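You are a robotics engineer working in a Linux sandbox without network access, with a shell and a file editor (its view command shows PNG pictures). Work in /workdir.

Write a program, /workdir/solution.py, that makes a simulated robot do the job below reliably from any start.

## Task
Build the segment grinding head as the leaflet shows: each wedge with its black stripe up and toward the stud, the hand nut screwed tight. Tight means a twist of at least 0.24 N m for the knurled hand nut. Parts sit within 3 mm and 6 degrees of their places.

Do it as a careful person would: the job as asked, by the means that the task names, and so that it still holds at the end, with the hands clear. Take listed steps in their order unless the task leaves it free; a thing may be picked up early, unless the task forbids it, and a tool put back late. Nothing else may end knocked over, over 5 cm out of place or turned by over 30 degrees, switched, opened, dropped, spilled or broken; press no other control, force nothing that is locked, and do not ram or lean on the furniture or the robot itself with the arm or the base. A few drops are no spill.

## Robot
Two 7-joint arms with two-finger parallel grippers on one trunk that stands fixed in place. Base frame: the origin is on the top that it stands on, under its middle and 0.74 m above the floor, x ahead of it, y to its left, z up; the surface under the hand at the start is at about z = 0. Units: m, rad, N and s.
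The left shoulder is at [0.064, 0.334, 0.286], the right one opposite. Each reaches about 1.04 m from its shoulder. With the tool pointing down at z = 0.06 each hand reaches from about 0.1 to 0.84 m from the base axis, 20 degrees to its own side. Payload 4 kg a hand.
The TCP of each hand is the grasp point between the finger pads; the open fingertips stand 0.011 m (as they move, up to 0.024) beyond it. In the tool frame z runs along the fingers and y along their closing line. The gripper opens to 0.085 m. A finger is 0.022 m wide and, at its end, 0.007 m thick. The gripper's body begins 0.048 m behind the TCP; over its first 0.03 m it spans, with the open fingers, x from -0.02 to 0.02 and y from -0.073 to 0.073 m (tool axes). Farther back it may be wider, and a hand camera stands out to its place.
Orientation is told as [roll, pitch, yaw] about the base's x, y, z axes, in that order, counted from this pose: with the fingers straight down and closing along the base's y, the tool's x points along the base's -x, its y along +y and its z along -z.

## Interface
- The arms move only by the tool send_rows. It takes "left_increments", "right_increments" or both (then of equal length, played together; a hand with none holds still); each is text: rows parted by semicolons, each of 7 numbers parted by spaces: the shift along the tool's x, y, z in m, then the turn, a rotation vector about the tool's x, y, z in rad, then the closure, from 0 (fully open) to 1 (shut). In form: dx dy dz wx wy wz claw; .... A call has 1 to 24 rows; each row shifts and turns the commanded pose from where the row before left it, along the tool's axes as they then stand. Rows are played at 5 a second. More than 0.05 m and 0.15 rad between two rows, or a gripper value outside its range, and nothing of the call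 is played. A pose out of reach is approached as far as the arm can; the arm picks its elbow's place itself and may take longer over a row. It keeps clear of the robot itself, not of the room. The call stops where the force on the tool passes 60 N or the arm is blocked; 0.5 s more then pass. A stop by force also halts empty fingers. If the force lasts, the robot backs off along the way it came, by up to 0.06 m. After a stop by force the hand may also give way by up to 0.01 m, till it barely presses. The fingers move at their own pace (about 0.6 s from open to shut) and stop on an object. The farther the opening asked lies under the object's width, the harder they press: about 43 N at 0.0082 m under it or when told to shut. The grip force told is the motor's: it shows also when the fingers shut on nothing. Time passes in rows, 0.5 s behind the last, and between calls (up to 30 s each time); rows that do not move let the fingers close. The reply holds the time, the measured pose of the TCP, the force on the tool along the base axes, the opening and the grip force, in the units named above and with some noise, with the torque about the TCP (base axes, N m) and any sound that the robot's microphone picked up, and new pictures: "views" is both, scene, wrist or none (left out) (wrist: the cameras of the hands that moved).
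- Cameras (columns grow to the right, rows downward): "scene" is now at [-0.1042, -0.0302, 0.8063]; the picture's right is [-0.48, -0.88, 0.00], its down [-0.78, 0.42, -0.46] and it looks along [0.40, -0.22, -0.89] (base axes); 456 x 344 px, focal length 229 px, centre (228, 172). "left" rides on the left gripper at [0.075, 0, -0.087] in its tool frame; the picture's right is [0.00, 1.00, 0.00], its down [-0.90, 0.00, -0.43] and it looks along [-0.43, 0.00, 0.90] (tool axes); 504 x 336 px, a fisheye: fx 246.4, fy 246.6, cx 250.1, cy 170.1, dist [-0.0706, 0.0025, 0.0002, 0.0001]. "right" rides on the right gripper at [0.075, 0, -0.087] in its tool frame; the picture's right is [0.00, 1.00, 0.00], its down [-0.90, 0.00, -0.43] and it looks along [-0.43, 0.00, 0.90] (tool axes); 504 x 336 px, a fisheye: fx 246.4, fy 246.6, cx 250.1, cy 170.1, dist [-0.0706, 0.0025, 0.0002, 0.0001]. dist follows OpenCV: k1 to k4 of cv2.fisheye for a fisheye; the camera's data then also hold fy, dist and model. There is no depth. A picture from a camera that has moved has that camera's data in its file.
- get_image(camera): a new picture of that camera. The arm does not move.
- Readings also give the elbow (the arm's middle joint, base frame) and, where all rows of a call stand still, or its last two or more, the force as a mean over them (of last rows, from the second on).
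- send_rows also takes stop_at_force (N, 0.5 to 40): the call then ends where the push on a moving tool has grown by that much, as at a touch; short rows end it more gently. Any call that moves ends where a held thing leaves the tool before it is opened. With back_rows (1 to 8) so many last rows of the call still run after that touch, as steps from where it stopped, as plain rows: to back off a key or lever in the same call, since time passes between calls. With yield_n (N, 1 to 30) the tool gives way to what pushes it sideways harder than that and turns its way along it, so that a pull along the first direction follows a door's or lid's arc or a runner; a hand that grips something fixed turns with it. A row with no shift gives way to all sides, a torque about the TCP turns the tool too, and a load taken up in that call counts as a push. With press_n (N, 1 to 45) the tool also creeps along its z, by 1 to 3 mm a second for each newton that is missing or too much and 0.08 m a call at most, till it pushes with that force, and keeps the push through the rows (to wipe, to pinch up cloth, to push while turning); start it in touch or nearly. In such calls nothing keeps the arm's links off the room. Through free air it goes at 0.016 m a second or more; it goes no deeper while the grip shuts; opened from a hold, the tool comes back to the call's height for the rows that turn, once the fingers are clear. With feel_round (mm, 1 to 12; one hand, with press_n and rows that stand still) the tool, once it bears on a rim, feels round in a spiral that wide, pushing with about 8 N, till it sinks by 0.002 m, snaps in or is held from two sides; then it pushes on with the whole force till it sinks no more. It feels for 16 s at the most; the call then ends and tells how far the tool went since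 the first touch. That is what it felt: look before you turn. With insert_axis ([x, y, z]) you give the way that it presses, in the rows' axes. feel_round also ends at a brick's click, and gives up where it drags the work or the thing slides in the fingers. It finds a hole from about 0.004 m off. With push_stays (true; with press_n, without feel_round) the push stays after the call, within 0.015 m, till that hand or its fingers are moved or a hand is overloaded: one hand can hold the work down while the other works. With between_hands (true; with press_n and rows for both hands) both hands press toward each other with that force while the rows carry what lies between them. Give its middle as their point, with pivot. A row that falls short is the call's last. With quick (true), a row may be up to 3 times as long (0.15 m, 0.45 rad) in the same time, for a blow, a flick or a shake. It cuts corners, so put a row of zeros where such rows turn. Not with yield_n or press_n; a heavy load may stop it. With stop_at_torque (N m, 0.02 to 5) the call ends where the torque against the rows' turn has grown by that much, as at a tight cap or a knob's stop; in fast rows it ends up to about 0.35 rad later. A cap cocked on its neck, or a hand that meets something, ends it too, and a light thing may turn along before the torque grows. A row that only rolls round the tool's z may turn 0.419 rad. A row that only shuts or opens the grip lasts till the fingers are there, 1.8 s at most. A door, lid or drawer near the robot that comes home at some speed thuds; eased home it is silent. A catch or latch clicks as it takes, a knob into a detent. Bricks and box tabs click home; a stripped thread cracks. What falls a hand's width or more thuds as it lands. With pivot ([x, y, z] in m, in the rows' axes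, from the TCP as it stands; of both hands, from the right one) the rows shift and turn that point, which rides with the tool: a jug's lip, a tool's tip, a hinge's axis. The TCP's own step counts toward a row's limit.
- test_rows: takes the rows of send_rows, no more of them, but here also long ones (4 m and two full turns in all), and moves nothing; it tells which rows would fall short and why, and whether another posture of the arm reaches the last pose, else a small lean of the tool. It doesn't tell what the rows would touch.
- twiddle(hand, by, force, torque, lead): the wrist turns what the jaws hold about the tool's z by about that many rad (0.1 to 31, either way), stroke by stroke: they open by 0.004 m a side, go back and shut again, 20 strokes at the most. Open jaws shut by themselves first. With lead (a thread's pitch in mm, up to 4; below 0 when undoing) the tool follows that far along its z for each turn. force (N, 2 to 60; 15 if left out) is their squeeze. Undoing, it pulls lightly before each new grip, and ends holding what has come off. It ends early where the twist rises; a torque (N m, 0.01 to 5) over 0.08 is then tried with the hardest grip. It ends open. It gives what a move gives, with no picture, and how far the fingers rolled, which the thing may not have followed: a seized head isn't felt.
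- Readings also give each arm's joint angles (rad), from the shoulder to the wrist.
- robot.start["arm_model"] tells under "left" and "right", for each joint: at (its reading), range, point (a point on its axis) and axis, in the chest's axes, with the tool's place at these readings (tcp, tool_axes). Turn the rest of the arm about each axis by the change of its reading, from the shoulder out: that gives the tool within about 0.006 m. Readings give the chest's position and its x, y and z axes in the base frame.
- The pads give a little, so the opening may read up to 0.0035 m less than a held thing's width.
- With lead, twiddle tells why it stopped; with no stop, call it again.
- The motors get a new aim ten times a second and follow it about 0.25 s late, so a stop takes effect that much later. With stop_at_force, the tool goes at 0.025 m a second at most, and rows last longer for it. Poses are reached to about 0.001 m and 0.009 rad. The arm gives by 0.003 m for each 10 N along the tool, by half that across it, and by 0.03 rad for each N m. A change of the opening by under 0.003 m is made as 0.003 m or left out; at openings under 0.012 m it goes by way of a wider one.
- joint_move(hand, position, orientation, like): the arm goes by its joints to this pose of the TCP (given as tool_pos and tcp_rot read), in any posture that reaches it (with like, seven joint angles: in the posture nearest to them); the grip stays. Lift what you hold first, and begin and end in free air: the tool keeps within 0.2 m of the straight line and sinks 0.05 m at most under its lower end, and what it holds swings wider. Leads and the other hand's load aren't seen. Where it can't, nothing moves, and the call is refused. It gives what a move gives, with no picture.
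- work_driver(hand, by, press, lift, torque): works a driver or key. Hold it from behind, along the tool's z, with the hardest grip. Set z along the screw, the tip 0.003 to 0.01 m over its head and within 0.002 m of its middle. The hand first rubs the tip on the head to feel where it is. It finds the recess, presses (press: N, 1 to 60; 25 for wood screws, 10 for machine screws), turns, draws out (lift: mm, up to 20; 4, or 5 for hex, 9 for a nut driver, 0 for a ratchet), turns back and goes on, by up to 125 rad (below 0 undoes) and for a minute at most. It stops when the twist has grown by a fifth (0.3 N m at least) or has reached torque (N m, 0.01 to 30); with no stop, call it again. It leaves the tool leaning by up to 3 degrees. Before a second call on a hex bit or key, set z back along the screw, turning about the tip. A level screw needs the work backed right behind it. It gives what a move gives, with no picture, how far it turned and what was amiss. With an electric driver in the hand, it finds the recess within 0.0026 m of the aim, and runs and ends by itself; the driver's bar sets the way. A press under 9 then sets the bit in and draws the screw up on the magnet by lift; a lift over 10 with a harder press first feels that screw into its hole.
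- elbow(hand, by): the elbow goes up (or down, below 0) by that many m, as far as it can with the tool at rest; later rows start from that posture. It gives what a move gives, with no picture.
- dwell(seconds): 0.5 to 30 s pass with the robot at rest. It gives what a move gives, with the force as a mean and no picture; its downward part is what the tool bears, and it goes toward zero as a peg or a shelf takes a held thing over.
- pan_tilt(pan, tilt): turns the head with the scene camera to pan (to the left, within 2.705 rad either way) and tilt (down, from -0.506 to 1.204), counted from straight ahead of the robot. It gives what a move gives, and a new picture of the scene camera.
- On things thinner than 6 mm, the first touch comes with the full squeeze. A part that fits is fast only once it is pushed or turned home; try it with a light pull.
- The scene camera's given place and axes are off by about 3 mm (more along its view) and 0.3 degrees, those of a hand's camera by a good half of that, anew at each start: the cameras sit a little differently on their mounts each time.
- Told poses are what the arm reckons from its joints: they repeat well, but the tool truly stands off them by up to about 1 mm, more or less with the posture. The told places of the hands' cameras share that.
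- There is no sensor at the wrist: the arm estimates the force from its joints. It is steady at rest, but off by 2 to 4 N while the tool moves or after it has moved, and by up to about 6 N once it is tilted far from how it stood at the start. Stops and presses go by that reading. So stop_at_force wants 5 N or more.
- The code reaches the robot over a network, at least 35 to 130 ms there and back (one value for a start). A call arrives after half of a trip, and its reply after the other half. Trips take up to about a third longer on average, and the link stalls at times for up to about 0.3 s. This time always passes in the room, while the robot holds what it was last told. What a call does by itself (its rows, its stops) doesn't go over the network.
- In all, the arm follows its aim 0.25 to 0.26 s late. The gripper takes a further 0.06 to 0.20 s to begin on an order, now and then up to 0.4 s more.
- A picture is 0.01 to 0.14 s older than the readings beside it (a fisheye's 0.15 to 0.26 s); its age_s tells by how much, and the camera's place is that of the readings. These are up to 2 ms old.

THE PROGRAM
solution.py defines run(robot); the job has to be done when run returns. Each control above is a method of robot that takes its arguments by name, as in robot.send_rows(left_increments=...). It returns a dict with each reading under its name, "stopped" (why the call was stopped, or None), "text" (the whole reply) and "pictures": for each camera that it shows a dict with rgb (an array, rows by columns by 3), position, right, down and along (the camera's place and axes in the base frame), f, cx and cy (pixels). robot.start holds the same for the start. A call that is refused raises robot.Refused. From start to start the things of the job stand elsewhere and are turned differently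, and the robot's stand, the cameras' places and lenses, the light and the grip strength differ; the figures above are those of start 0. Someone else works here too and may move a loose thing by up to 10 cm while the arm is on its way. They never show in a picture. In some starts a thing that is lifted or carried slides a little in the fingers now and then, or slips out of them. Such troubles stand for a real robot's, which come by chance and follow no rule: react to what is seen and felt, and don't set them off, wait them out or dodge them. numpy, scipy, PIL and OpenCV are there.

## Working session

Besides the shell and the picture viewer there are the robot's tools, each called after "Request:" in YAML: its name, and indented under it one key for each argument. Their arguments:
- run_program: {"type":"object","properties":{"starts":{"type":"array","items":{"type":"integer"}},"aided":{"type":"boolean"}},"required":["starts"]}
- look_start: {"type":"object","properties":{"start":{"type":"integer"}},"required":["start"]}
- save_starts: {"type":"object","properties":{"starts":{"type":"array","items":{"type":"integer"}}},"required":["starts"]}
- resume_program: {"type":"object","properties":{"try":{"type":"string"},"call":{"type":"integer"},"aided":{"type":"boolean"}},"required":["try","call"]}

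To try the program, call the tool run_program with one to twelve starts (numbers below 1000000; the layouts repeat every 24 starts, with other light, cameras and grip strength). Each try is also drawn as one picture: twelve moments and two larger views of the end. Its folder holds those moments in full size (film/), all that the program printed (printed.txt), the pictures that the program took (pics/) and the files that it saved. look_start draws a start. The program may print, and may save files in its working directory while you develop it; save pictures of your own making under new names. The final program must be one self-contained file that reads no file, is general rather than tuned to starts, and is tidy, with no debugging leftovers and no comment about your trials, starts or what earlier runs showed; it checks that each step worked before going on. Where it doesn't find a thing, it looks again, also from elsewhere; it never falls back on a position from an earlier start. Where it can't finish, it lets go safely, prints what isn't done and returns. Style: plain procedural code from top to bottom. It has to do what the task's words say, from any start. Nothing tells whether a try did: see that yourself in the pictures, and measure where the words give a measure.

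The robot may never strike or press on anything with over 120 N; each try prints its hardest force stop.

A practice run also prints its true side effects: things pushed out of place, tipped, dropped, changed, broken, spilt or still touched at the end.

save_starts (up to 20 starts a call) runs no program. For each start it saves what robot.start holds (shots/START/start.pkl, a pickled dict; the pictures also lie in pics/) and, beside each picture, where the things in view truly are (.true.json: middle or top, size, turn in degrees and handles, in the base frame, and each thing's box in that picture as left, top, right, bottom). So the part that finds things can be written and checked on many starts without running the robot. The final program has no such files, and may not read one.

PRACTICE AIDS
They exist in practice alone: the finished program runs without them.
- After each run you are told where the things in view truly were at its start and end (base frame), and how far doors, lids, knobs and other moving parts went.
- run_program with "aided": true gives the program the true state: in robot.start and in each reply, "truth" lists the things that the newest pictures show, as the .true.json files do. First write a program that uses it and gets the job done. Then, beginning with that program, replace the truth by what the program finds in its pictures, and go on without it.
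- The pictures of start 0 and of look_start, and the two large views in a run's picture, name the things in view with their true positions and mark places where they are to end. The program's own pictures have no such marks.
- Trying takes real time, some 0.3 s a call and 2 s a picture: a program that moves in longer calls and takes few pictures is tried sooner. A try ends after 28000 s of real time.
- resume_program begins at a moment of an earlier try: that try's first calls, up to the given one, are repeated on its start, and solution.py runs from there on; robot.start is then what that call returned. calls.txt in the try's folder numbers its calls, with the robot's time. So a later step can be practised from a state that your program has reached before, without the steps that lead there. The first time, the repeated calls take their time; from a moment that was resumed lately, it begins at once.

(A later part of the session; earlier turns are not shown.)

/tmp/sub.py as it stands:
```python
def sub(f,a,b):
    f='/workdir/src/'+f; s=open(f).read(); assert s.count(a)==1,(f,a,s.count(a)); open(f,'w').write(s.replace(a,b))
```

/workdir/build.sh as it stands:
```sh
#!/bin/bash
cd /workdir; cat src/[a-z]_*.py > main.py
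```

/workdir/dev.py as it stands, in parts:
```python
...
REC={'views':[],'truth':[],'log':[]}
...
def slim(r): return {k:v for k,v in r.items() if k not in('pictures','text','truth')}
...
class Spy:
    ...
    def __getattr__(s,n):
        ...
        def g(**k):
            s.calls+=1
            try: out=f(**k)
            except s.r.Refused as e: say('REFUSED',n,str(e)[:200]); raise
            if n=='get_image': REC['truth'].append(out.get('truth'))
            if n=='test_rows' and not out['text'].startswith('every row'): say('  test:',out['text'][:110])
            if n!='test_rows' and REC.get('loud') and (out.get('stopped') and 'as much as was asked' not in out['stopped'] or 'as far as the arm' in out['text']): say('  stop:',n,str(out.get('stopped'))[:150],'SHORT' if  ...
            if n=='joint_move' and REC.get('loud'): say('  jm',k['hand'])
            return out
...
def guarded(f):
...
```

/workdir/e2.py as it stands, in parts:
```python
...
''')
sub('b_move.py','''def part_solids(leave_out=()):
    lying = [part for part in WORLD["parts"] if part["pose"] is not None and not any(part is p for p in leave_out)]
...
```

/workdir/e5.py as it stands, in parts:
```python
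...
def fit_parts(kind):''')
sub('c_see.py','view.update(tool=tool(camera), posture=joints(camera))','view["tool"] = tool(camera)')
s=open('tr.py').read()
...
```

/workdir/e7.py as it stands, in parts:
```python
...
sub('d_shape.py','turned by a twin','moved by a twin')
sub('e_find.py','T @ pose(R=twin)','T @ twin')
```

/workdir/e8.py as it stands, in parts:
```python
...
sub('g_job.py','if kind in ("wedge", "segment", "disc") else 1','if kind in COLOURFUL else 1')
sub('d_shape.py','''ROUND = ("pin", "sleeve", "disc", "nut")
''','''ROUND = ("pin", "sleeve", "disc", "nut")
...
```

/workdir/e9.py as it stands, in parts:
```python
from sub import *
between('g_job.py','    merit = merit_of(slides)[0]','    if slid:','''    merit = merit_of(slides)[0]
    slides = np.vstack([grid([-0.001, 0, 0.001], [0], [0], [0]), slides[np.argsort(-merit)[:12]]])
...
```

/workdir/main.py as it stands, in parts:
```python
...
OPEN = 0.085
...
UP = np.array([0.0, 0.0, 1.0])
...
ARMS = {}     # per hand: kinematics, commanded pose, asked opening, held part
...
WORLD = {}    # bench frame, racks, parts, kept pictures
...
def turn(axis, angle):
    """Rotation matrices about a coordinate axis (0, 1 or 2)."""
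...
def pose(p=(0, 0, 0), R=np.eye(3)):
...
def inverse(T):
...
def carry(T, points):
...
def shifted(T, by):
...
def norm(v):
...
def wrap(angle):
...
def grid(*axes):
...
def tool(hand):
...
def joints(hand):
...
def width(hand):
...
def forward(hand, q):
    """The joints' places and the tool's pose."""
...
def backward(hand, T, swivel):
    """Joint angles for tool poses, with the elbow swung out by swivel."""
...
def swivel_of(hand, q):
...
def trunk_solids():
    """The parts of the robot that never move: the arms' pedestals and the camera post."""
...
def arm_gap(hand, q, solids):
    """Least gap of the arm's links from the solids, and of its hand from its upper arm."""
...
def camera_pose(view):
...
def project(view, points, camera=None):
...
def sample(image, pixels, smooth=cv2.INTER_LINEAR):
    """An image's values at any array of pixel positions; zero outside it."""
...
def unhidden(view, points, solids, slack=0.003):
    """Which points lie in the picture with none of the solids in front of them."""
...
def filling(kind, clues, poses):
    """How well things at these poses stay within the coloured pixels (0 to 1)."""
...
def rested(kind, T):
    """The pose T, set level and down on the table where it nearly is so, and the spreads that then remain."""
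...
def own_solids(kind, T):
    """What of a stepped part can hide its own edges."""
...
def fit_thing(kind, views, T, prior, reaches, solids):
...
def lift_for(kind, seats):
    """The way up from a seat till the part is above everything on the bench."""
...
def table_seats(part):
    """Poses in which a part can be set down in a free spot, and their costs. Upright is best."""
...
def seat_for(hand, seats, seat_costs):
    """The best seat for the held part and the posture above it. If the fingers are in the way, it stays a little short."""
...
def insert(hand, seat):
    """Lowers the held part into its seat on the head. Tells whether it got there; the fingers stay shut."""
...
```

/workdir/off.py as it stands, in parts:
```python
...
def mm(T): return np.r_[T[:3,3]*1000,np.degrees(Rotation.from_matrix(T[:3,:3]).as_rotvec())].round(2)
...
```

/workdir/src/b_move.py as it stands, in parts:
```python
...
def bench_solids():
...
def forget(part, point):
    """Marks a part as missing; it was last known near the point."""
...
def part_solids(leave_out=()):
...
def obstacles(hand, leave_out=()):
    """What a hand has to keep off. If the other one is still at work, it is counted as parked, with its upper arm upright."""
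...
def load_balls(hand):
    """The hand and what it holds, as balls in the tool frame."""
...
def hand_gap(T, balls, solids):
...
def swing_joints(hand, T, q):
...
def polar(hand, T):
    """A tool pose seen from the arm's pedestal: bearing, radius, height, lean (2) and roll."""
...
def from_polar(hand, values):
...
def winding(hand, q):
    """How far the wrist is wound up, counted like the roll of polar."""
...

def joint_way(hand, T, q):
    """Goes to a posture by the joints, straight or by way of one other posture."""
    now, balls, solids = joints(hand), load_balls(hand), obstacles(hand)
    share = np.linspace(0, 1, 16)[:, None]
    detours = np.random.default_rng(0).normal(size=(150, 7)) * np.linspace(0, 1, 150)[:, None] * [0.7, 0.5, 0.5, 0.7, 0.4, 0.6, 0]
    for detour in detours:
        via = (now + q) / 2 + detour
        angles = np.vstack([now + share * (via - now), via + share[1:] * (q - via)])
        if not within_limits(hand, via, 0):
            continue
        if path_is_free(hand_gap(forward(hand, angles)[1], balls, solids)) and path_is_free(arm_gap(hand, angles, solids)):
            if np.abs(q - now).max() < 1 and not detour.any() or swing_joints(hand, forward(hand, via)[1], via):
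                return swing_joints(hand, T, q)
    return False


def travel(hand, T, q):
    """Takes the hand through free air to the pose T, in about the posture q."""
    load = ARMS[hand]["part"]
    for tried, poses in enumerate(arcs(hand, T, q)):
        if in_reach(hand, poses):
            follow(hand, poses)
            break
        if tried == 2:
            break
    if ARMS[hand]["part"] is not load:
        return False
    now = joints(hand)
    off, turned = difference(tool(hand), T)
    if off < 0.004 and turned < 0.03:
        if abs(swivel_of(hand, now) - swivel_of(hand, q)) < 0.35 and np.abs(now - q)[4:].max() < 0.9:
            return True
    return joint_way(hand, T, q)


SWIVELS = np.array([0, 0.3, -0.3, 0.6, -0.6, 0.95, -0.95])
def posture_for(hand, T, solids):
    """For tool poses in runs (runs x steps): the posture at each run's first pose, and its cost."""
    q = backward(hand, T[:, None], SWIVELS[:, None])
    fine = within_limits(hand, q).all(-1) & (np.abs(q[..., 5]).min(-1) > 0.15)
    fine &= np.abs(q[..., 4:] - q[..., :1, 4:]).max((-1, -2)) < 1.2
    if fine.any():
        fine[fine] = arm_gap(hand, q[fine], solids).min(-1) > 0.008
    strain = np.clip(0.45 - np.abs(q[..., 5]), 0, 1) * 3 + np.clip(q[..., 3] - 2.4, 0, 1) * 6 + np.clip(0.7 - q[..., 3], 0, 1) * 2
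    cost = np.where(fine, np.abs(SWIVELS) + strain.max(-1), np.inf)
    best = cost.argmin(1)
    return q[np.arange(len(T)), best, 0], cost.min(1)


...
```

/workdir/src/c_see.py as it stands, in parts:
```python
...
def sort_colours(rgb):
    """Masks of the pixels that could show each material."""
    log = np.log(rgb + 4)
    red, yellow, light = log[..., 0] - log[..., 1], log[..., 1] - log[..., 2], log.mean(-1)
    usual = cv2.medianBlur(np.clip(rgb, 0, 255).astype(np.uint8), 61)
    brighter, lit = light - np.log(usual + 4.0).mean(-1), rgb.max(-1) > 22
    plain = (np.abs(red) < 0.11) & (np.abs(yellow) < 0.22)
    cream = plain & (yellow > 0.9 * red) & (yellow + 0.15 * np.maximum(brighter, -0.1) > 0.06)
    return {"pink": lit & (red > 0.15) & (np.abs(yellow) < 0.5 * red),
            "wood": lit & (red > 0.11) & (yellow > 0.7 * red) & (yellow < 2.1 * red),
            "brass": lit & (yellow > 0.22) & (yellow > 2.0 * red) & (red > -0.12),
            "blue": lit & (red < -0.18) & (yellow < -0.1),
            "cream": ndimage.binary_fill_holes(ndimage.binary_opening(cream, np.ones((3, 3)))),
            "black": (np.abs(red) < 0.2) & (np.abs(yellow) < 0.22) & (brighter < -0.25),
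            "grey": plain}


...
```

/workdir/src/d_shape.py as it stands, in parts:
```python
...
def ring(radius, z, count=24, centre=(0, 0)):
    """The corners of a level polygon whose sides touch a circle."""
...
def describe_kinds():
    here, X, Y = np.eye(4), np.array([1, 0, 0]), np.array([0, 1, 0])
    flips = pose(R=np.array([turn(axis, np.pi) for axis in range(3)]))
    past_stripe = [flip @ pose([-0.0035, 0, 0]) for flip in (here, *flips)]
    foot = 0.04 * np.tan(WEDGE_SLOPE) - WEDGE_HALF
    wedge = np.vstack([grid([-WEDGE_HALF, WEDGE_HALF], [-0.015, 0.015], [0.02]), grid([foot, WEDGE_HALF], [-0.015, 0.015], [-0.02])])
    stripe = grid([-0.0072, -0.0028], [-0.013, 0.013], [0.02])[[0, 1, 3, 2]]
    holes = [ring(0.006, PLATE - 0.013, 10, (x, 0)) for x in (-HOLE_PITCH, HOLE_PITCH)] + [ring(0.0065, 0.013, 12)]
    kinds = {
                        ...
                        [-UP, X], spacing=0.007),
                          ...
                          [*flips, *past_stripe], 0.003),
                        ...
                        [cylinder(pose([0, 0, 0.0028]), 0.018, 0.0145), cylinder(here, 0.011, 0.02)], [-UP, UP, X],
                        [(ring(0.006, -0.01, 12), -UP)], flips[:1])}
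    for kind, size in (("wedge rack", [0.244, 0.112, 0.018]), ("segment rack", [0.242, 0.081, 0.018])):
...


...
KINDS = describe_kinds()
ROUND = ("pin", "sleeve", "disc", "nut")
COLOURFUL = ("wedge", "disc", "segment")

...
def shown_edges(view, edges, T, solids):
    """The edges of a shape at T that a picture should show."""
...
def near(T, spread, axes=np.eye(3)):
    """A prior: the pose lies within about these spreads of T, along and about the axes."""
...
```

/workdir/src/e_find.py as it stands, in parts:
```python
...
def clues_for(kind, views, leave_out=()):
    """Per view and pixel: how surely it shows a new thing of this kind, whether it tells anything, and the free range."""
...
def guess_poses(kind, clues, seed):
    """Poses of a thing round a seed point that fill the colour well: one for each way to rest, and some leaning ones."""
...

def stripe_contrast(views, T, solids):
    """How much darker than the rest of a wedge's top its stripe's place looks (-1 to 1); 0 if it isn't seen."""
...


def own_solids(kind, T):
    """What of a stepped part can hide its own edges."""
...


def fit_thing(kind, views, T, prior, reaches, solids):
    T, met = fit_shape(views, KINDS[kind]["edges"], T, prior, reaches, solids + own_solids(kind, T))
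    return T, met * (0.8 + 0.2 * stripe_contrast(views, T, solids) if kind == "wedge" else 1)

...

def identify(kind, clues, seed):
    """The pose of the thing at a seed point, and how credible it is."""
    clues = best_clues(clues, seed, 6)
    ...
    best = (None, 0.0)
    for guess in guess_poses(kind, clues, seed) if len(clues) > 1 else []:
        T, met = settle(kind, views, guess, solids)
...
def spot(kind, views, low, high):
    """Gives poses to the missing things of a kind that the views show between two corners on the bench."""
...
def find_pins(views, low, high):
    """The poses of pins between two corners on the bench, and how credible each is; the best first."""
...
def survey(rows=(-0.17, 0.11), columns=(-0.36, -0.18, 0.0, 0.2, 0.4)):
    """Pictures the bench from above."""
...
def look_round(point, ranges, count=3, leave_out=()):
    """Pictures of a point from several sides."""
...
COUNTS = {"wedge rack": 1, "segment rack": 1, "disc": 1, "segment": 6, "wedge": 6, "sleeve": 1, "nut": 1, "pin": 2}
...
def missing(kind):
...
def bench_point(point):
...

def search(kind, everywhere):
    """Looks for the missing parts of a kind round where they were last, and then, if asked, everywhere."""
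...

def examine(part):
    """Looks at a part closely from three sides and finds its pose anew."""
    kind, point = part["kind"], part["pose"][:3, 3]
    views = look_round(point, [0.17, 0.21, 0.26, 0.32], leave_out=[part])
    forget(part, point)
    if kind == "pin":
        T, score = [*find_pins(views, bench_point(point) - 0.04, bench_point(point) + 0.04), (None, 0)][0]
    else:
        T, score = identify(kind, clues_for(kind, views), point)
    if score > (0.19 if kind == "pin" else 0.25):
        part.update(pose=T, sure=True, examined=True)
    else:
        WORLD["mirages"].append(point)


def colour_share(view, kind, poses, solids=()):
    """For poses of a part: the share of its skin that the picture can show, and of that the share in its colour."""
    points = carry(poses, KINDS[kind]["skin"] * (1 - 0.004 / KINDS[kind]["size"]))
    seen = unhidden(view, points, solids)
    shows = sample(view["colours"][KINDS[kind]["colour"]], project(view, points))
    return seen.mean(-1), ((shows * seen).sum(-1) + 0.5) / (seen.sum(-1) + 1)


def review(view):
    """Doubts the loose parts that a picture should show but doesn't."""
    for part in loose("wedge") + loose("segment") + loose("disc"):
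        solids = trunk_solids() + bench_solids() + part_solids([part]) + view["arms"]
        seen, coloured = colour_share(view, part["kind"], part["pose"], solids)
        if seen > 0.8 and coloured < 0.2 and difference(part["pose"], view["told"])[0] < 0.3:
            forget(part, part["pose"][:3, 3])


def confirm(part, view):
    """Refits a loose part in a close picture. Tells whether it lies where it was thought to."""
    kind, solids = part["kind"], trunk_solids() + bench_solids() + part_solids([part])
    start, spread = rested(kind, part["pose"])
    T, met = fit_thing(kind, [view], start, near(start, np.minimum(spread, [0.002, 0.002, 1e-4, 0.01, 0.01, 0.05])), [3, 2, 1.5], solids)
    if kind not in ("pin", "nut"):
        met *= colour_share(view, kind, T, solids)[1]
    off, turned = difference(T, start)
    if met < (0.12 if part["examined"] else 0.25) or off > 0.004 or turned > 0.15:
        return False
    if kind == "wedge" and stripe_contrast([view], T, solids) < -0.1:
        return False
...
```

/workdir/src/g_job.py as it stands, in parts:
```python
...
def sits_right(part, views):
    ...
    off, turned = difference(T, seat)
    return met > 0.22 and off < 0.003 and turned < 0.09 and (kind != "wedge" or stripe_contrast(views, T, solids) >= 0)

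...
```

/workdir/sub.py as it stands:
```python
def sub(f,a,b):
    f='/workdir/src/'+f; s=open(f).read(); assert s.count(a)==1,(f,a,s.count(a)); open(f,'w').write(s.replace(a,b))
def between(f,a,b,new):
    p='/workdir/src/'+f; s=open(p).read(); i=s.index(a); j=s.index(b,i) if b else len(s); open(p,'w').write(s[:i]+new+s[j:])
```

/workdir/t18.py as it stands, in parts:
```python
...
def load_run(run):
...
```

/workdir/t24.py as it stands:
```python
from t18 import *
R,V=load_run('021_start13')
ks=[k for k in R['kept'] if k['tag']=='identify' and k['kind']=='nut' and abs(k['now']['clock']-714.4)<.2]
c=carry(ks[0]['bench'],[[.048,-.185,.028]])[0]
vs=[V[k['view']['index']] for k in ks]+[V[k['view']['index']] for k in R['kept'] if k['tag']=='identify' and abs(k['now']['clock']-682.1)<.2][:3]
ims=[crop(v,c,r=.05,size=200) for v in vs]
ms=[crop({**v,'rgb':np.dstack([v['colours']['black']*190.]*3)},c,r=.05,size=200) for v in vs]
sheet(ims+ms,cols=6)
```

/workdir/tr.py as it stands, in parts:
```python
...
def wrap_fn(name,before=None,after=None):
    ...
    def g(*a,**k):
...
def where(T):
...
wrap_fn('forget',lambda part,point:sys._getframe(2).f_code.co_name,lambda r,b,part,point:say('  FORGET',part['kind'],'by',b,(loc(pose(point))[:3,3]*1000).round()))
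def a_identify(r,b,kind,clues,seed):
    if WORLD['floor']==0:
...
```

```bash
cd /workdir; cat >> tr.py <<'E'
import copy
def b_travel(h,T,q): return copy.deepcopy(dict(h=h,T=T,q=q,now=slim(LINK['now']),busy=LINK['busy'],arms=ARMS,world={k:v for k,v in WORLD.items() if k!='views'}))
wrap_fn('travel',b_travel,lambda r,b,*a:REC.setdefault('travels',[]).append({**b,'ok':r}))
E
cat > t25.py <<'E'
from t18 import *
def why(h,T,q):
    S=obstacles(h); balls=load_balls(h); now=joints(h)
    print(h,'now',now,'goal',q,polar(h,tool(h)),polar(h,T),sep='\n')
    print('gaps',hand_gap(tool(h),balls,S),arm_gap(h,now,S),hand_gap(T,balls,S),arm_gap(h,q,S))
    a,b=polar(h,ARMS[h]['aim']),polar(h,T); wound=winding(h,q)-winding(h,now); b[5]=a[5]+wound+wrap(b[5]-a[5]-wound)
    share=np.linspace(0,1,41)[:,None]; swivel=swivel_of(h,now)+share[:,0]*(swivel_of(h,q)-swivel_of(h,now))
    for out,up in grid([0,.07],[0,.09,.25]):
        values=a+share*(b-a)+np.sin(np.pi*share)**.7*[0,out,up,0,0,0]; P=from_polar(h,values); A=backward(h,P,swivel); g=hand_gap(P,balls,S); ga=arm_gap(h,A,S)
        i=g.argmin(); j=ga.argmin(); print(out,up,'bend %.2f'%A[3:-3,3].max(),'hand %.3f at %d'%(g.min(),i),int(np.argmin([hand_gap(P[i],balls,[s]) for s in S])),'arm %.3f at %d'%(ga.min(),j),int(np.argmin([arm_gap(h,A[j],[s]) for s in S])),len(S))
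if __name__=='__main__':
  R,V=load_run('021_start53')
  for c in (581.9,625.5):
    k=[k for k in R['kept'] if abs(k['now']['clock']-c)<.2][0]; h='right'
    WORLD.update(parts=k['parts'],bench=k['bench']); LINK.update(now=k['now'],busy=h)
    part=[p for p in k['parts'] if p['pose'] is None][0]
    for x in HANDS: ARMS[x]['aim']=tool(x)
    ARMS[h].update(part=part,grip=inverse(tool(h))@k['T'],wide=k['wide'])
    seat,q=seat_for(h,*table_seats(part)); why(h,shifted(seat@inverse(ARMS[h]['grip']),lift_for('wedge',seat)),q)
E
python3 t25.py
```

```text
right
now
[ 1.494  0.648 -0.044  1.536  0.496  1.002  1.325]
goal
[ 2.955  0.873  0.395  2.123  0.313  1.306 -2.78 ]
[ 1.301  0.528  0.154 -0.372 -0.102 -1.308]
[ 1.804  0.172  0.158 -1.211  0.287  1.338]
gaps 0.03831870606578777 0.036321093610570815 0.05 0.05
0.0 0.0 bend 2.09 hand -0.062 at 23 3 arm -0.067 at 14 3 40
0.0 0.09 bend 2.09 hand -0.063 at 24 3 arm -0.054 at 17 3 40
0.0 0.25 bend 2.07 hand -0.066 at 24 3 arm -0.066 at 17 3 40
0.07 0.0 bend 2.03 hand -0.041 at 28 3 arm -0.063 at 16 3 40
0.07 0.09 bend 2.03 hand -0.046 at 28 3 arm -0.063 at 19 3 40
0.07 0.25 bend 2.01 hand -0.060 at 29 3 arm -0.059 at 18 3 40
right
now
[ 1.466  0.642 -0.089  1.552  0.52   0.995  1.326]
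goal
[ 2.496  0.313 -0.     2.15   0.267  1.004  0.464]
[ 1.306  0.526  0.153 -0.364 -0.106 -1.287]
[ 2.217  0.245  0.154 -0.303  0.228 -2.217]
gaps 0.0416340875270772 0.040503331456803376 0.05 0.05
0.0 0.0 bend 2.11 hand -0.039 at 23 3 arm -0.065 at 20 3 40
0.0 0.09 bend 2.06 hand -0.046 at 24 3 arm -0.067 at 18 3 40
0.0 0.25 bend 1.95 hand -0.063 at 25 3 arm -0.055 at 23 3 40
0.07 0.0 bend 2.03 hand -0.007 at 28 3 arm -0.068 at 21 3 40
0.07 0.09 bend 1.98 hand -0.016 at 29 3 arm -0.057 at 20 3 40
0.07 0.25 bend 1.88 hand -0.030 at 30 3 arm -0.059 at 24 3 40
```

```bash
cd /workdir; cat > e_.py <<'E'
from sub import *
between('b_move.py','def joint_way(hand, T, q):','def travel(','''def joint_path(hand, goal):
    """Postures that lead to a goal by free, straight moves of the joints. Trees of moves grow from both ends till they meet."""
    ends, balls, solids = np.array([joints(hand), goal]), load_balls(hand), obstacles(hand)
    weights, random = np.array([1, 1, 0.7, 0.7, 0.4, 0.5, 0.2]), np.random.default_rng(0)

    def gaps(q):
        return np.minimum(hand_gap(forward(hand, q)[1], balls, solids), arm_gap(hand, q, solids))

    def farthest(a, b):
        q = np.linspace(a, b, int(norm((b - a) * weights) / 0.07) + 2)
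        free = gaps(q) >= np.minimum((at_ends + 0.05 * norm((q[:, None] - ends) * weights)).min(1), 0.025)
        return b if free.all() else q[max(free.argmin() - 2, 0)]

    def grow(tree, target):
        branch = min(tree, key=lambda branch: norm((branch[-1] - target) * weights))
        tree.append(branch + [farthest(branch[-1], target)])
        return tree[-1][-1]

    at_ends, trees = gaps(ends) - 0.002, [[[end]] for end in ends]
    for k in range(200):
        target = ends[0] + random.uniform() * (goal - ends[0]) + random.normal(size=7) * min(0.15 + k / 60, 1) * 0.7
        tip = grow(trees[k % 2], np.clip(target, *(ARMS[hand]["limits"] * 0.92).T))
        if grow(trees[1 - k % 2], tip) is tip:
            left, path = trees[0][-1] + trees[1][-1][::-1], [ends[0]]
            while left:
                last = next(i for i in range(len(left) - 1, -1, -1) if i == 0 or farthest(path[-1], left[i]) is left[i])
                path, left = path + [left[last]], left[last + 1:]
            return np.concatenate([np.linspace(a, b, int(np.abs(b - a)[:6].max() / 1.1) + 2)[1:] for a, b in zip(path, path[1:])])
    return None


''')
sub('b_move.py','''    return joint_way(hand, T, q)
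''','''    path = joint_path(hand, q)
    if path is None or not all(swing_joints(hand, forward(hand, via)[1], via) for via in path[:-1]):
        return False
    return swing_joints(hand, T, q)
''')
sub('b_move.py','''    cost = np.where(fine, np.abs(SWIVELS) + strain.max(-1), np.inf)
''','''    wrist = T[:, 0, :3, 3] - 0.25 * T[:, 0, :3, 2] - ARMS[hand]["shoulder"]
    behind_post = (wrist[:, 0] < 0) & (wrist[:, 1] * ARMS[hand]["shoulder"][1] < 0)
    cost = np.where(fine, np.abs(SWIVELS) + strain.max(-1) + 3 * behind_post[:, None], np.inf)
''')
E
python3 e_.py; ./build.sh; cat >> t25.py <<'E'
    t=time.time(); P=joint_path(h,q); print(P,time.time()-t)
    for g in ([2.955,0.873,0.395,2.123,0.313,1.306,-2.78],[2.496,0.313,-0.,2.15,0.267,1.004,0.464]):
        t=time.time(); P=joint_path(h,np.array(g)); print(P,time.time()-t)
E
sed -i 's/; why(h,shifted/; 0 and why(h,shifted/' t25.py; python3 t25.py; python3 -c "
from t18 import *
R,V=load_run('021_start53'); print(ARMS['left']['limits'])"
```

```text
[[ 1.524  0.71   0.069  1.562  0.288  1.172  0.99 ]
 [ 1.356  0.676  0.096  1.828 -0.073  1.189 -0.255]
 [ 1.108  0.867  0.396  2.459 -0.902  1.382 -2.83 ]] 0.0917196273803711
None 1.6979641914367676
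[[ 1.379  0.42   0.059  2.202  0.452  1.46   0.568]
 [ 1.961 -0.175  0.061  2.272 -0.143  1.114  0.536]
 [ 2.496  0.313 -0.     2.15   0.267  1.004  0.464]] 1.120516061782837
[[ 1.289  0.208 -0.     2.314 -0.219  0.966 -0.347]] 0.012918472290039062
None 1.4283447265625
[[ 1.92  -0.385  0.211  1.869  0.331  1.459  0.696]
 [ 2.136 -0.142  0.031  2.263 -0.195  1.29   0.627]
 [ 2.496  0.313 -0.     2.15   0.267  1.004  0.464]] 1.0048563480377197
[[-3.054  3.054]
 [-2.199  2.199]
 [-3.054  3.054]
 [ 0.035  2.531]
 [-3.054  3.054]
 [-2.042  2.042]
 [-3.054  3.054]]
```

```bash
cd /workdir; cat > e_.py <<'E'
from sub import *
sub('c_see.py','''    usual = cv2.medianBlur(np.clip(rgb, 0, 255).astype(np.uint8), 61)
    brighter, lit = light - np.log(usual + 4.0).mean(-1), rgb.max(-1) > 22
''','''    brighter, wider = (light - np.log(cv2.medianBlur(np.clip(rgb, 0, 255).astype(np.uint8), size) + 4.0).mean(-1) for size in (61, 121))
    lit = rgb.max(-1) > 22
''')
sub('c_see.py','''"black": (np.abs(red) < 0.2) & (np.abs(yellow) < 0.22) & (brighter < -0.25),''','''"black": (np.abs(red) < 0.2) & (np.abs(yellow) < 0.22) & (np.minimum(brighter, wider) < -0.25),''')
sub('e_find.py','''def identify(kind, clues, seed):
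    """The pose of the thing at a seed point, and how credible it is."""''','''def identify(kind, clues, seed, hunches=()):
    """The pose of the thing at a seed point, and how credible it is."""''')
sub('e_find.py','for guess in guess_poses(kind, clues, seed) if len(clues) > 1 else []:','for guess in [*hunches, *guess_poses(kind, clues, seed)] if len(clues) > 1 else []:')
between('e_find.py','def search(kind, everywhere):','def colour_share','''def examine(part):
    """Looks at a part closely from three sides and finds its pose anew."""
    kind, hunch, point = part["kind"], part["pose"], part["pose"][:3, 3]
    views = look_round(point, [0.17, 0.21, 0.26, 0.32], leave_out=[part])
    forget(part, point)
    if kind == "pin":
        T, score = [*find_pins(views, bench_point(point) - 0.04, bench_point(point) + 0.04), (None, 0)][0]
    else:
        T, score = identify(kind, clues_for(kind, views), point, [hunch])
    if score > {"pin": 0.17, "nut": 0.33}.get(kind, 0.25):
        part.update(pose=T, sure=True, examined=True)
    else:
        WORLD["mirages"].append(point)


def recover(kind, views, middle, reach):
    """Spots missing parts on the bench round a point and examines doubtful finds, till there are no more."""
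    for _ in range(4):
        lost = missing(kind)
        spot(kind, views, *np.clip([middle - reach, middle + reach], [-0.45, -0.7], [0.3, 0.65]))
        for part in [part for part in lost if part["pose"] is not None and not part["sure"]]:
            examine(part)
            lost.append(part)
            part["last"] = None
        if len(lost) == len({id(part) for part in lost}) or not missing(kind):
            return


def search(kind, everywhere):
    """Looks for the missing parts of a kind round where they were last, and then, if asked, everywhere."""
    views = []
    for part in missing(kind):
        if part["pose"] is None and part["last"] is not None:
            point, part["last"] = part["last"], None
            views += look_round(point + 0.02 * UP, [0.26, 0.31, 0.38])
            recover(kind, views, bench_point(point), 0.2)
    for plan in ((), ((-0.32, -0.07, 0.18), (-0.55, -0.3, -0.09, 0.1, 0.3, 0.5))):
        if everywhere and missing(kind):
            WORLD["mirages"].clear()
            views += survey(*plan)
            recover(kind, views, np.zeros(2), 1)


''')
sub('e_find.py','''        for part in [part for part in lost if part["pose"] is not None and not part["sure"]]:
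            examine(part)
            lost.append(part)
            part["last"] = None
        if len(lost) == len({id(part) for part in lost}) or not missing(kind):
''','''        doubtful = [part for part in lost if part["pose"] is not None and not part["sure"]]
        for part in doubtful:
            examine(part)
            part["last"] = None
        if not doubtful or not missing(kind):
''')
s=open('/workdir/tr.py').read()
s=s.replace("def a_identify(r,b,kind,clues,seed):","def a_identify(r,b,kind,clues,seed,*a):")
open('/workdir/tr.py','w').write(s)
E
python3 e_.py; ./build.sh; python3 t24.py; python3 t18.py e 021_start13 | head -20
```

```text
021_start13 385.7 wedge 0.50 [-0.2  0.3  0.1] tilt 0 0 dyaw 1
021_start13 692.7 nut 0.26 [  99.  -103.3    9.8] tilt 180 90 dyaw 135
021_start13 714.4 nut 0.47 [0.6 0.1 5.9] tilt 180 0 dyaw 116
021_start13 727.9 nut 0.59 [ 0.8 -0.1  6. ] tilt 180 0 dyaw -90
021_start13 765.6 nut 0.59 [ 0.8 -0.1  6. ] tilt 180 0 dyaw 77
021_start13 846.4 nut 0.59 [ 0.8 -0.1  5.9] tilt 180 0 dyaw -29
021_start13 895.6 nut 0.18 [ 832.8 -211.3    8.4] tilt 180 76 dyaw -70
021_start13 970.4 nut 0.00
021_start13 988.3 nut 0.54 [236.1 658.7  -8.1] tilt 180 43 dyaw 153
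021_start13 1093.6 nut 0.00
```

View /workdir/view/a.png

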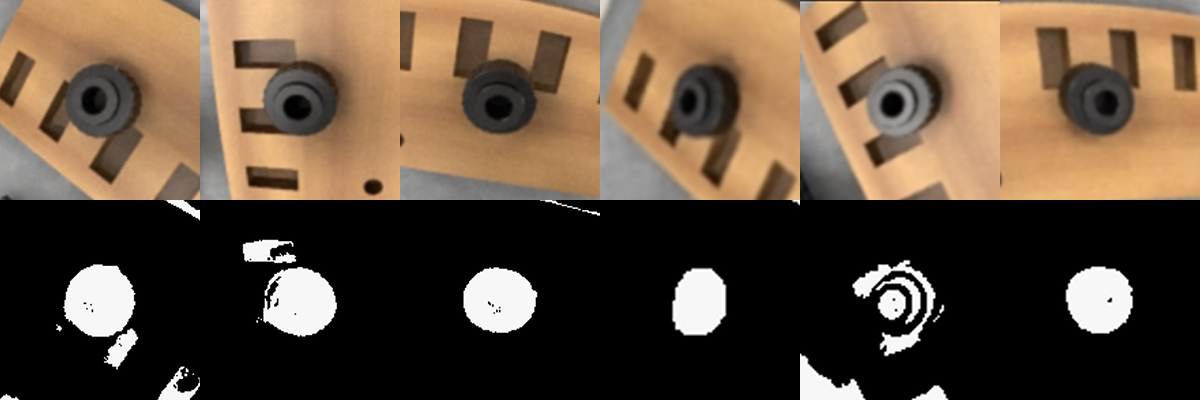

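```bash
cd /workdir; grep -n "stripe_contrast" src/*.py *.py | grep -v "^main" | cut -c1-60; cat > e_.py <<'E'
from sub import *
import re
sub('d_shape.py','''[(ring(0.006, -0.01, 12), -UP)], flips[:1])}''','''[(ring(0.006, -0.01, 12), -UP)], shifted(flips[:1], 0.0055 * UP))}''')
sub('d_shape.py','''COLOURFUL = (''','''DARK_MARKS = {"wedge": grid([-0.0048, 0.0035], [-0.009, -0.003, 0.003, 0.009], [0.02]),
              "nut": np.vstack([ring(0.002, -0.01, 4), ring(0.006, -0.01, 4)])}
COLOURFUL = (''')
between('e_find.py','def stripe_contrast','def own_solids','''def mark_contrast(kind, views, T, solids):
    """How much darker than the face round it a wedge's stripe or the nut's hole looks (-1 to 1); 0 if it isn't seen."""
    points, contrasts = carry(T, DARK_MARKS[kind]), [0.0]
    for view in views:
        sight = camera_pose(view)[:3, 3] - points[0]
        if sight @ T[:3, 2] * np.sign(DARK_MARKS[kind][0, 2]) > 0.3 * norm(sight):
            mark, plain = np.log(sample(view["rgb"][..., 0], project(view, points)) + 4).reshape(2, 4)
            contrasts += list((plain - mark)[unhidden(view, points, solids + view["arms"]).reshape(2, 4).all(0)])
    return np.clip(2 * np.mean(contrasts), -1, 1)


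''')
sub('e_find.py','''    return T, met * (0.8 + 0.2 * stripe_contrast(views, T, solids) if kind == "wedge" else 1)''','''    if kind in DARK_MARKS:
        met *= (0.8 if kind == "wedge" else 1) * (1 + 0.25 * mark_contrast(kind, views, T, solids))
    return T, met''')
sub('e_find.py','stripe_contrast([view]','mark_contrast(kind, [view]')
sub('g_job.py','stripe_contrast(views','mark_contrast(kind, views')
E
python3 e_.py; ./build.sh; python3 t18.py e 021_start13 | head -6; python3 t18.py e 019 018 | grep nut
```

```text
src/e_find.py:90:def stripe_contrast(views, T, solids):
src/e_find.py:109:    return T, met * (0.8 + 0.2 * stripe_co
src/e_find.py:373:    if kind == "wedge" and stripe_contrast
src/g_job.py:461:    return met > 0.22 and off < 0.003 and t
e3.py:55:    if kind == "wedge" and stripe_contrast([view], 
e3.py:217:    return met > 0.22 and off < 0.003 and turned <
021_start13 385.7 wedge 0.50 [-0.2  0.3  0.1] tilt 0 0 dyaw 1
021_start13 692.7 nut 0.23 [  96.2 -108.8    6. ] tilt 180 98 dyaw 38
021_start13 714.4 nut 0.51 [0.6 0.1 0.2] tilt 180 180 dyaw 113
021_start13 727.9 nut 0.59 [ 0.8 -0.1  6. ] tilt 180 0 dyaw -90
021_start13 765.6 nut 0.66 [ 0.8 -0.1  0.4] tilt 180 180 dyaw -61
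021_start13 846.4 nut 0.67 [ 0.8 -0.1  0.5] tilt 180 180 dyaw -30
```

```bash
cd /workdir; cat > t24.py <<'E'
from t18 import *
R,V=load_run('021_start13')
for c in (714.4,727.9,682.1):
  ks=[k for k in R['kept'] if k['tag']=='identify' and k['kind']=='nut' and abs(k['now']['clock']-c)<.2][:3]
  WORLD.update(parts=ks[0]['parts'],bench=ks[0]['bench'])
  p=carry(ks[0]['bench'],[[.048,-.185,.028]])[0]; vs=[V[k['view']['index']] for k in ks]; S=trunk_solids()+bench_solids()+part_solids()
  for T in (pose(p,turn(0,np.pi)),pose(p-.0055*UP)):
    s,sp=rested('nut',T); F,m=fit_thing('nut',vs,s,near(s,sp),[3,2],S); print(c,[v['index'] for v in vs],mm(F)[:3],round(m,2),mark_contrast('nut',vs,F,S),filling('nut',clues_for('nut',vs),F),[len(shown_edges(v,KINDS['nut']['edges'],F,S+own_solids('nut',F))) for v in vs])
E
python3 t24.py; sed -n 135,200p src/d_shape.py
```

```text
    a, b = (edges[:, 6:9] * sight).sum(1), (edges[:, 9:] * sight).sum(1)
    bend = (edges[:, 6:9] * edges[:, 9:]).sum(1)
    outline, inner = edges[a * b < 0], edges[(np.minimum(a, b) > 0.12) & ((bend < 0.85) | (bend > 0.9999))]
    if len(outline) and len(inner):
        apart = cKDTree(project(view, carry(T, outline[:, :3]))).query(project(view, carry(T, inner[:, :3])))[0]
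        inner = inner[apart > 2.2]
    edges = np.vstack([outline, inner])
    return edges[unhidden(view, carry(T, edges[:, :3]), solids)] if len(edges) else edges


def nudged(T, x):
    """A pose shifted and turned along its own axes."""
    return T @ pose(x[:3], spin(x[3:6]))


def refine(views, shown, placing, count, prior, reaches):
    """Finds the count numbers x for which placing(x, view), a shape's and a camera's pose, best explains the edges.

    prior(x) tells in standard deviations how far x is from what is known otherwise.
    Also gives, for each view, how well each edge point is met (0 to 1).
    """
    def misses(x):
        seen = [project(view, carry(T, points), camera) for view, points, _, _ in matches for T, camera in [placing(x, view)]]
        return np.concatenate([((p - target) * normals).sum(1) for p, (_, _, target, normals) in zip(seen, matches)] + [prior(x)])

    x = np.zeros(count)
    for reach in reaches:
        matches, found = [], []
        for view, edges in zip(views, shown):
            T, camera = placing(x, view)
            pixels, normals = picture_normals(view, carry(T, edges[:, :3]), edges[:, 3:6] @ T[:3, :3].T, camera)
            offsets, there = edge_offsets(view, pixels, normals, reach)
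            matches.append((view, edges[:, :3], pixels + offsets[:, None] * normals, normals))
            found.append(there)
        found = np.concatenate(found)
        miss = misses(x)
        slopes = np.stack([misses(x + step) - miss for step in 1e-5 * np.eye(count)], 1) / 1e-5
        step, weights = np.zeros(count), np.ones(len(miss))
        for _ in range(4):
            weights[:len(found)] = found / (1 + ((miss + slopes @ step)[:len(found)] / (0.25 * reach)) ** 2)
            step = -np.linalg.solve((slopes.T * weights) @ slopes + np.eye(count), (slopes.T * weights) @ miss)
        x = x + step
    met = found * np.exp(-((miss + slopes @ step)[:len(found)] / 0.8) ** 2)
    return x, np.split(met, np.cumsum([len(edges) for edges in shown])[:-1])


def fit_shape(views, edges, T, prior, reaches, solids=()):
    """The pose near T at which a shape meets the pictures' edges, and how well it does (0 to 1)."""
    shown = [(view, shown_edges(view, edges, T, [*view["arms"], *solids])) for view in views]
    shown = [pair for pair in shown if len(pair[1]) > 5]
    if not shown:
        return T, 0.0
    x, met = refine(*zip(*shown), lambda x, view: (nudged(T, x), camera_pose(view)), 6, lambda x: prior(nudged(T, x)), reaches)
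    return nudged(T, x), np.concatenate(met).mean()


def near(T, spread, axes=np.eye(3)):
    """A prior: the pose lies within about these spreads of T, along and about the axes."""
    def prior(found):
        R = found[:3, :3] @ T[:3, :3].T
        turned = np.array([R[2, 1] - R[1, 2], R[0, 2] - R[2, 0], R[1, 0] - R[0, 1]]) / 2
        return np.r_[(found[:3, 3] - T[:3, 3]) @ axes, turned @ axes] / spread
    return prior


# ---------------------------------------------------------------- finding the headTraceback (most recent call last):
  File "/workdir/t24.py", line 8, in <module>
    s,sp=rested('nut',T); F,m=fit_thing('nut',vs,s,near(s,sp),[3,2],S); print(c,[v['index'] for v in vs],mm(F)[:3],round(m,2),mark_contrast('nut',vs,F,S),filling('nut',clues_for('nut',vs),F),[len(shown_edges(v,KINDS['nut']['edges'],F,S+own_solids('nut',F))) for v in vs])
                                                                                 ~^^^^^^^^^
KeyError: 'index'
```

```bash
cd /workdir; sed -i "s/\[v\['index'\] for v in vs\]/[k['view']['index'] for k in ks]/" t24.py; python3 t24.py
```

```text
714.4 [104, 105, 106] [ 341.57 -660.18   27.59] 0.62 1.0 0.8066940776396361 [138, 142, 141]
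714.4 [104, 105, 106] [ 341.51 -660.15   22.06] 0.64 0.0 0.7456383963479771 [76, 74, 72]
727.9 [107, 108, 109] [ 341.23 -659.88   27.57] 0.81 1.0 0.8113737796636753 [129, 130, 127]
727.9 [107, 108, 109] [ 341.21 -659.88   22.14] 0.8 0.0 0.734014015722073 [65, 66, 68]
682.1 [95, 96, 97] [ 341.38 -659.95   27.08] 0.84 1.0 0.6394309995075703 [134, 130, 130]
682.1 [95, 96, 97] [ 341.4  -659.94   21.74] 0.81 0.0 0.5934404310069124 [75, 65, 63]
```

```bash
cd /workdir; cat > e_.py <<'E'
from sub import *
sub('e_find.py','''        met *= (0.8 if kind == "wedge" else 1) * (1 + 0.25 * mark_contrast(kind, views, T, solids))
''','''        contrast = mark_contrast(kind, views, T, solids)
        met *= 0.8 + 0.2 * contrast if kind == "wedge" else 1 + 0.6 * contrast
''')
s=open('/workdir/dev.py').read()
s=s.replace("""            s.calls+=1
""","""            s.calls+=1
            if n=='send_rows' and REC.get('drop'):
                out=fumble(s,k)
                if out: REC['log'].append(1); return out
""")
s+='''
def fumble(s,k):
    "practice only: lets a carried part fall"
    key=[x for x in k if x.endswith('_increments')][0]; h=key[:-11]; part=ARMS[h]['part']; rows=k[key].split('; ')
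    if part is None or len(k)>1 or len(rows)<3 or ARMS[h]['aim'][2,3]<.13: return
    rng=REC.setdefault('rng',np.random.default_rng(int(abs(sum(REC['start']['left_tool_pos']))*1e4)+REC.get('seed',0)))
    left=REC['drop'].get(part['kind'],0); on_head=norm(bench_point(tool(h)[:3,3]))<.1
    if left<=0 or on_head or rng.random()>(.55 if COUNTS[part['kind']]<3 else .25): return
    REC['drop'][part['kind']]-=1; n=max(3 if tool(h)[2,3]<.1 else 1,rng.integers(1,min(len(rows),7)))
    wide=1-min(OPEN,width(h)+.012)/OPEN
    s.r.send_rows(**{key:'; '.join(rows[:n])}); s.r.send_rows(**{key:'0 0 0 0 0 0 %f'%wide}); out=s.r.send_rows(**{key:'0 0 0 0 0 0 1'}); s.calls+=2
    out['stopped']='the held thing left the tool (FUMBLE)'; return out
'''
open('/workdir/dev.py','w').write(s)
E
python3 e_.py; ./build.sh; cat > sol_drop.py <<'E'
import sys; sys.path.insert(0,"/workdir")
from tr import *
REC['loud']=True; REC['ck']=None
REC['drop']=dict(pin=2,sleeve=1,wedge=1,disc=1,segment=2,nut=2)
run=guarded(M.run)
E
cp sol_drop.py solution.py; python3 -c "import solution"
```

```text
(no output)
```

Request:
run_program:
  starts: [15,16,19,20]
  aided: true

```text
start 15: the program ran to its end; ended at 1530 s after 1018 calls; force stops 0; side effects: none; picture: runs/022_start15/film.png
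truly, at the start (base frame, m): grinding segment middle [0.263, 0.244, 0.043], turned -104.0 degrees; brass wedge middle [0.103, -0.225, 0.02], turned -47.0 degrees; grinding segment middle [0.122, 0.043, 0.043], turned -86.0 degrees; brass wedge middle [0.422, 0.233, 0.02], turned -15.0 degrees; grinding segment middle [0.155, 0.176, 0.043], turned -15.0 degrees; brass wedge middle [0.307, -0.264, 0.02], turned -155.0 degrees; grinding segment middle [0.1, 0.101, 0.043], turned 180.0 degrees; brass wedge middle [0.089, 0.243, 0.02], turned 24.0 degrees; grinding segment middle [0.422, 0.134, 0.043], turned -163.0 degrees; brass wedge middle [0.179, 0.242, 0.02], turned -177.0 degrees; grinding segment middle [0.134, 0.426, 0.043], turned 91.0 degrees; brass wedge middle [0.338, 0.25, 0.02], turned 116.0 degrees; drive pin middle [0.125, -0.126, 0.029], turned -179.0 degrees; drive pin middle [0.185, -0.125, 0.029], turned -179.0 degrees; nylon sleeve middle [0.18, -0.211, 0.007], turned 68.0 degrees; clamp disc middle [0.375, 0.477, 0.013], turned -82.0 degrees
truly, at the end (base frame, m): grinding segment middle [0.294, 0.053, 0.078], turned 90.0 degrees; grinding segment middle [0.357, 0.089, 0.078], turned -30.0 degrees; grinding segment middle [0.295, 0.197, 0.078], turned -90.0 degrees; grinding segment middle [0.233, 0.088, 0.078], turned -150.0 degrees; grinding segment middle [0.233, 0.16, 0.078], turned 150.0 degrees; grinding segment middle [0.357, 0.161, 0.078], turned -150.0 degrees; drive pin middle [0.295, 0.156, 0.063], turned -138.0 degrees; clamp disc middle [0.295, 0.124, 0.083], turned 90.0 degrees; knurled hand nut middle [0.295, 0.125, 0.106], turned 14.0 degrees
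The grinding head is built and the nut is tight.
VERDICT {'segment': (6, 1.1, 0), 'wedge': (6, 1.5, 1), 'pin': (2, 1.2, 0), 'sleeve': (1, 0.5, 0), 'disc': (1, 1.1, 0)}

start 16: the program ran to its end; ended at 1186 s after 771 calls; force stops 0; side effects: none; picture: runs/022_start16/film.png
truly, at the start (base frame, m): grinding segment middle [0.22, -0.364, 0.043], turned -166.0 degrees; brass wedge middle [0.199, -0.442, 0.02], turned 115.0 degrees; grinding segment middle [0.202, -0.495, 0.043], turned 98.0 degrees; brass wedge middle [0.273, -0.813, 0.02], turned -116.0 degrees; grinding segment middle [0.388, -0.346, 0.043], turned 98.0 degrees; brass wedge middle [0.338, -0.591, 0.02], turned 6.0 degrees; grinding segment middle [0.287, -0.167, 0.043], turned 9.0 degrees; brass wedge middle [0.163, -0.543, 0.02], turned 65.0 degrees; grinding segment middle [0.098, -0.41, 0.043], turned -61.0 degrees; brass wedge middle [0.455, -0.402, 0.008], turned -81.0 degrees; grinding segment middle [0.482, -0.373, 0.043], turned 14.0 degrees; brass wedge middle [0.404, -0.814, 0.02], turned 44.0 degrees; drive pin middle [0.274, -0.717, 0.029], turned -178.0 degrees; drive pin middle [0.334, -0.715, 0.029], turned -178.0 degrees; nylon sleeve middle [0.461, -0.529, 0.007], turned 79.0 degrees; clamp disc middle [0.399, -0.159, 0.013], turned 177.0 degrees
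truly, at the end (base frame, m): grinding segment middle [0.22, -0.364, 0.043], turned -166.0 degrees; brass wedge middle [0.199, -0.442, 0.02], turned 115.0 degrees; grinding segment middle [0.202, -0.495, 0.043], turned 98.0 degrees; brass wedge middle [0.273, -0.813, 0.02], turned -116.0 degrees; grinding segment middle [0.388, -0.346, 0.043], turned 98.0 degrees; brass wedge middle [0.338, -0.591, 0.02], turned 6.0 degrees; grinding segment middle [0.287, -0.167, 0.043], turned 9.0 degrees; brass wedge middle [0.163, -0.543, 0.02], turned 65.0 degrees; grinding segment middle [0.098, -0.41, 0.043], turned -61.0 degrees; brass wedge middle [0.455, -0.402, 0.008], turned -81.0 degrees; grinding segment middle [0.482, -0.373, 0.043], turned 14.0 degrees; brass wedge middle [0.404, -0.814, 0.02], turned 44.0 degrees; drive pin middle [0.344, -0.443, 0.063], turned -148.0 degrees; drive pin middle [0.345, -0.508, 0.063], turned 174.0 degrees; nylon sleeve middle [0.439, -0.762, 0.014], turned 43.0 degrees; clamp disc middle [0.399, -0.159, 0.013], turned 177.0 degrees
Not done: fitting of sleeve, wedge, disc, segment, nut.
VERDICT {'segment': (6, 245.5, 0), 'wedge': (6, 294.6, 145), 'pin': (2, 1.2, 0), 'sleeve': (1, 306.0, 90), 'disc': (1, 328.0, 0)}

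start 19: the program ran to its end; ended at 508 s after 427 calls; force stops 0; side effects: none; picture: runs/022_start19/film.png
truly, at the start (base frame, m): grinding segment middle [0.084, -0.227, 0.043], turned -156.0 degrees; brass wedge middle [0.176, -0.321, 0.02], turned 48.0 degrees; grinding segment middle [0.209, -0.395, 0.043], turned -144.0 degrees; brass wedge middle [0.466, -0.417, 0.02], turned 149.0 degrees; grinding segment middle [0.556, -0.228, 0.043], turned -34.0 degrees; brass wedge middle [0.462, -0.689, 0.02], turned -54.0 degrees; grinding segment middle [0.4, -0.128, 0.043], turned 152.0 degrees; brass wedge middle [0.314, -0.725, 0.02], turned 98.0 degrees; grinding segment middle [0.479, -0.329, 0.043], turned -162.0 degrees; brass wedge middle [0.173, -0.652, 0.02], turned 30.0 degrees; grinding segment middle [0.394, -0.293, 0.043], turned 179.0 degrees; brass wedge middle [0.176, -0.706, 0.02], turned 26.0 degrees; drive pin middle [0.298, -0.632, 0.029], turned -178.0 degrees; drive pin middle [0.358, -0.629, 0.029], turned -178.0 degrees; nylon sleeve middle [0.255, -0.752, 0.007], turned 164.0 degrees; clamp disc middle [0.203, -0.041, 0.013], turned -86.0 degrees
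truly, at the end (base frame, m): grinding segment middle [0.084, -0.227, 0.043], turned -156.0 degrees; brass wedge middle [0.176, -0.321, 0.02], turned 48.0 degrees; grinding segment middle [0.209, -0.395, 0.043], turned -144.0 degrees; brass wedge middle [0.466, -0.417, 0.02], turned 149.0 degrees; grinding segment middle [0.556, -0.228, 0.043], turned -34.0 degrees; brass wedge middle [0.462, -0.689, 0.02], turned -54.0 degrees; grinding segment middle [0.4, -0.128, 0.043], turned 152.0 degrees; brass wedge middle [0.314, -0.725, 0.02], turned 98.0 degrees; grinding segment middle [0.479, -0.329, 0.043], turned -162.0 degrees; brass wedge middle [0.173, -0.652, 0.02], turned 30.0 degrees; grinding segment middle [0.394, -0.293, 0.043], turned 179.0 degrees; brass wedge middle [0.176, -0.706, 0.02], turned 26.0 degrees; drive pin middle [0.345, -0.458, 0.063], turned -149.0 degrees; drive pin middle [0.345, -0.393, 0.063], turned 168.0 degrees; nylon sleeve middle [0.255, -0.752, 0.007], turned 164.0 degrees; clamp disc middle [0.203, -0.041, 0.013], turned -86.0 degrees
Not done: fitting of sleeve, wedge, disc, segment, nut.
VERDICT {'segment': (6, 259.4, 0), 'wedge': (6, 283.3, 180), 'pin': (2, 0.9, 0), 'sleeve': (1, 343.4, 0), 'disc': (1, 416.0, 0)}

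start 20: the program ran to its end; ended at 552 s after 442 calls; force stops 0; side effects: none; picture: runs/022_start20/film.png
truly, at the start (base frame, m): grinding segment middle [0.094, -0.615, 0.043], turned 63.0 degrees; brass wedge middle [0.153, -0.708, 0.02], turned 102.0 degrees; grinding segment middle [0.317, -0.328, 0.043], turned 179.0 degrees; brass wedge middle [0.413, -0.823, 0.02], turned 60.0 degrees; grinding segment middle [0.109, -0.432, 0.043], turned 157.0 degrees; brass wedge middle [0.243, -0.788, 0.02], turned 143.0 degrees; grinding segment middle [0.438, -0.157, 0.043], turned -119.0 degrees; brass wedge middle [0.319, -0.829, 0.02], turned 89.0 degrees; grinding segment middle [0.197, -0.338, 0.009], turned 140.0 degrees; brass wedge middle [0.444, -0.369, 0.02], turned -128.0 degrees; grinding segment middle [0.143, -0.359, 0.043], turned 85.0 degrees; brass wedge middle [0.167, -0.398, 0.02], turned 92.0 degrees; drive pin middle [0.251, -0.699, 0.029], turned -167.0 degrees; drive pin middle [0.309, -0.686, 0.029], turned -167.0 degrees; nylon sleeve middle [0.407, -0.469, 0.007], turned -147.0 degrees; clamp disc middle [0.212, -0.1, 0.013], turned -68.0 degrees
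truly, at the end (base frame, m): grinding segment middle [0.094, -0.615, 0.043], turned 63.0 degrees; brass wedge middle [0.295, -0.421, 0.05], turned 90.0 degrees; grinding segment middle [0.317, -0.328, 0.043], turned 179.0 degrees; brass wedge middle [0.342, -0.449, 0.05], turned 30.0 degrees; grinding segment middle [0.095, -0.757, 0.043], turned 135.0 degrees; brass wedge middle [0.294, -0.529, 0.05], turned -90.0 degrees; grinding segment middle [0.438, -0.157, 0.043], turned -119.0 degrees; brass wedge middle [0.248, -0.449, 0.05], turned 150.0 degrees; grinding segment middle [0.197, -0.338, 0.009], turned 140.0 degrees; brass wedge middle [0.249, -0.502, 0.05], turned -150.0 degrees; grinding segment middle [0.256, -0.836, 0.043], turned 90.0 degrees; brass wedge middle [0.174, -0.428, 0.005], turned 115.0 degrees; drive pin middle [0.295, -0.508, 0.063], turned -137.0 degrees; drive pin middle [0.296, -0.444, 0.063], turned -166.0 degrees; nylon sleeve middle [0.294, -0.475, 0.063], turned -150.0 degrees; clamp disc middle [0.212, -0.1, 0.013], turned -68.0 degrees
Not done: fitting of wedge, disc, segment, nut.
VERDICT {'segment': (7, 303.9, 90), 'wedge': (6, 88.9, 83), 'pin': (2, 1.6, 0), 'sleeve': (1, 0.9, 0), 'disc': (1, 390.5, 0)}
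```

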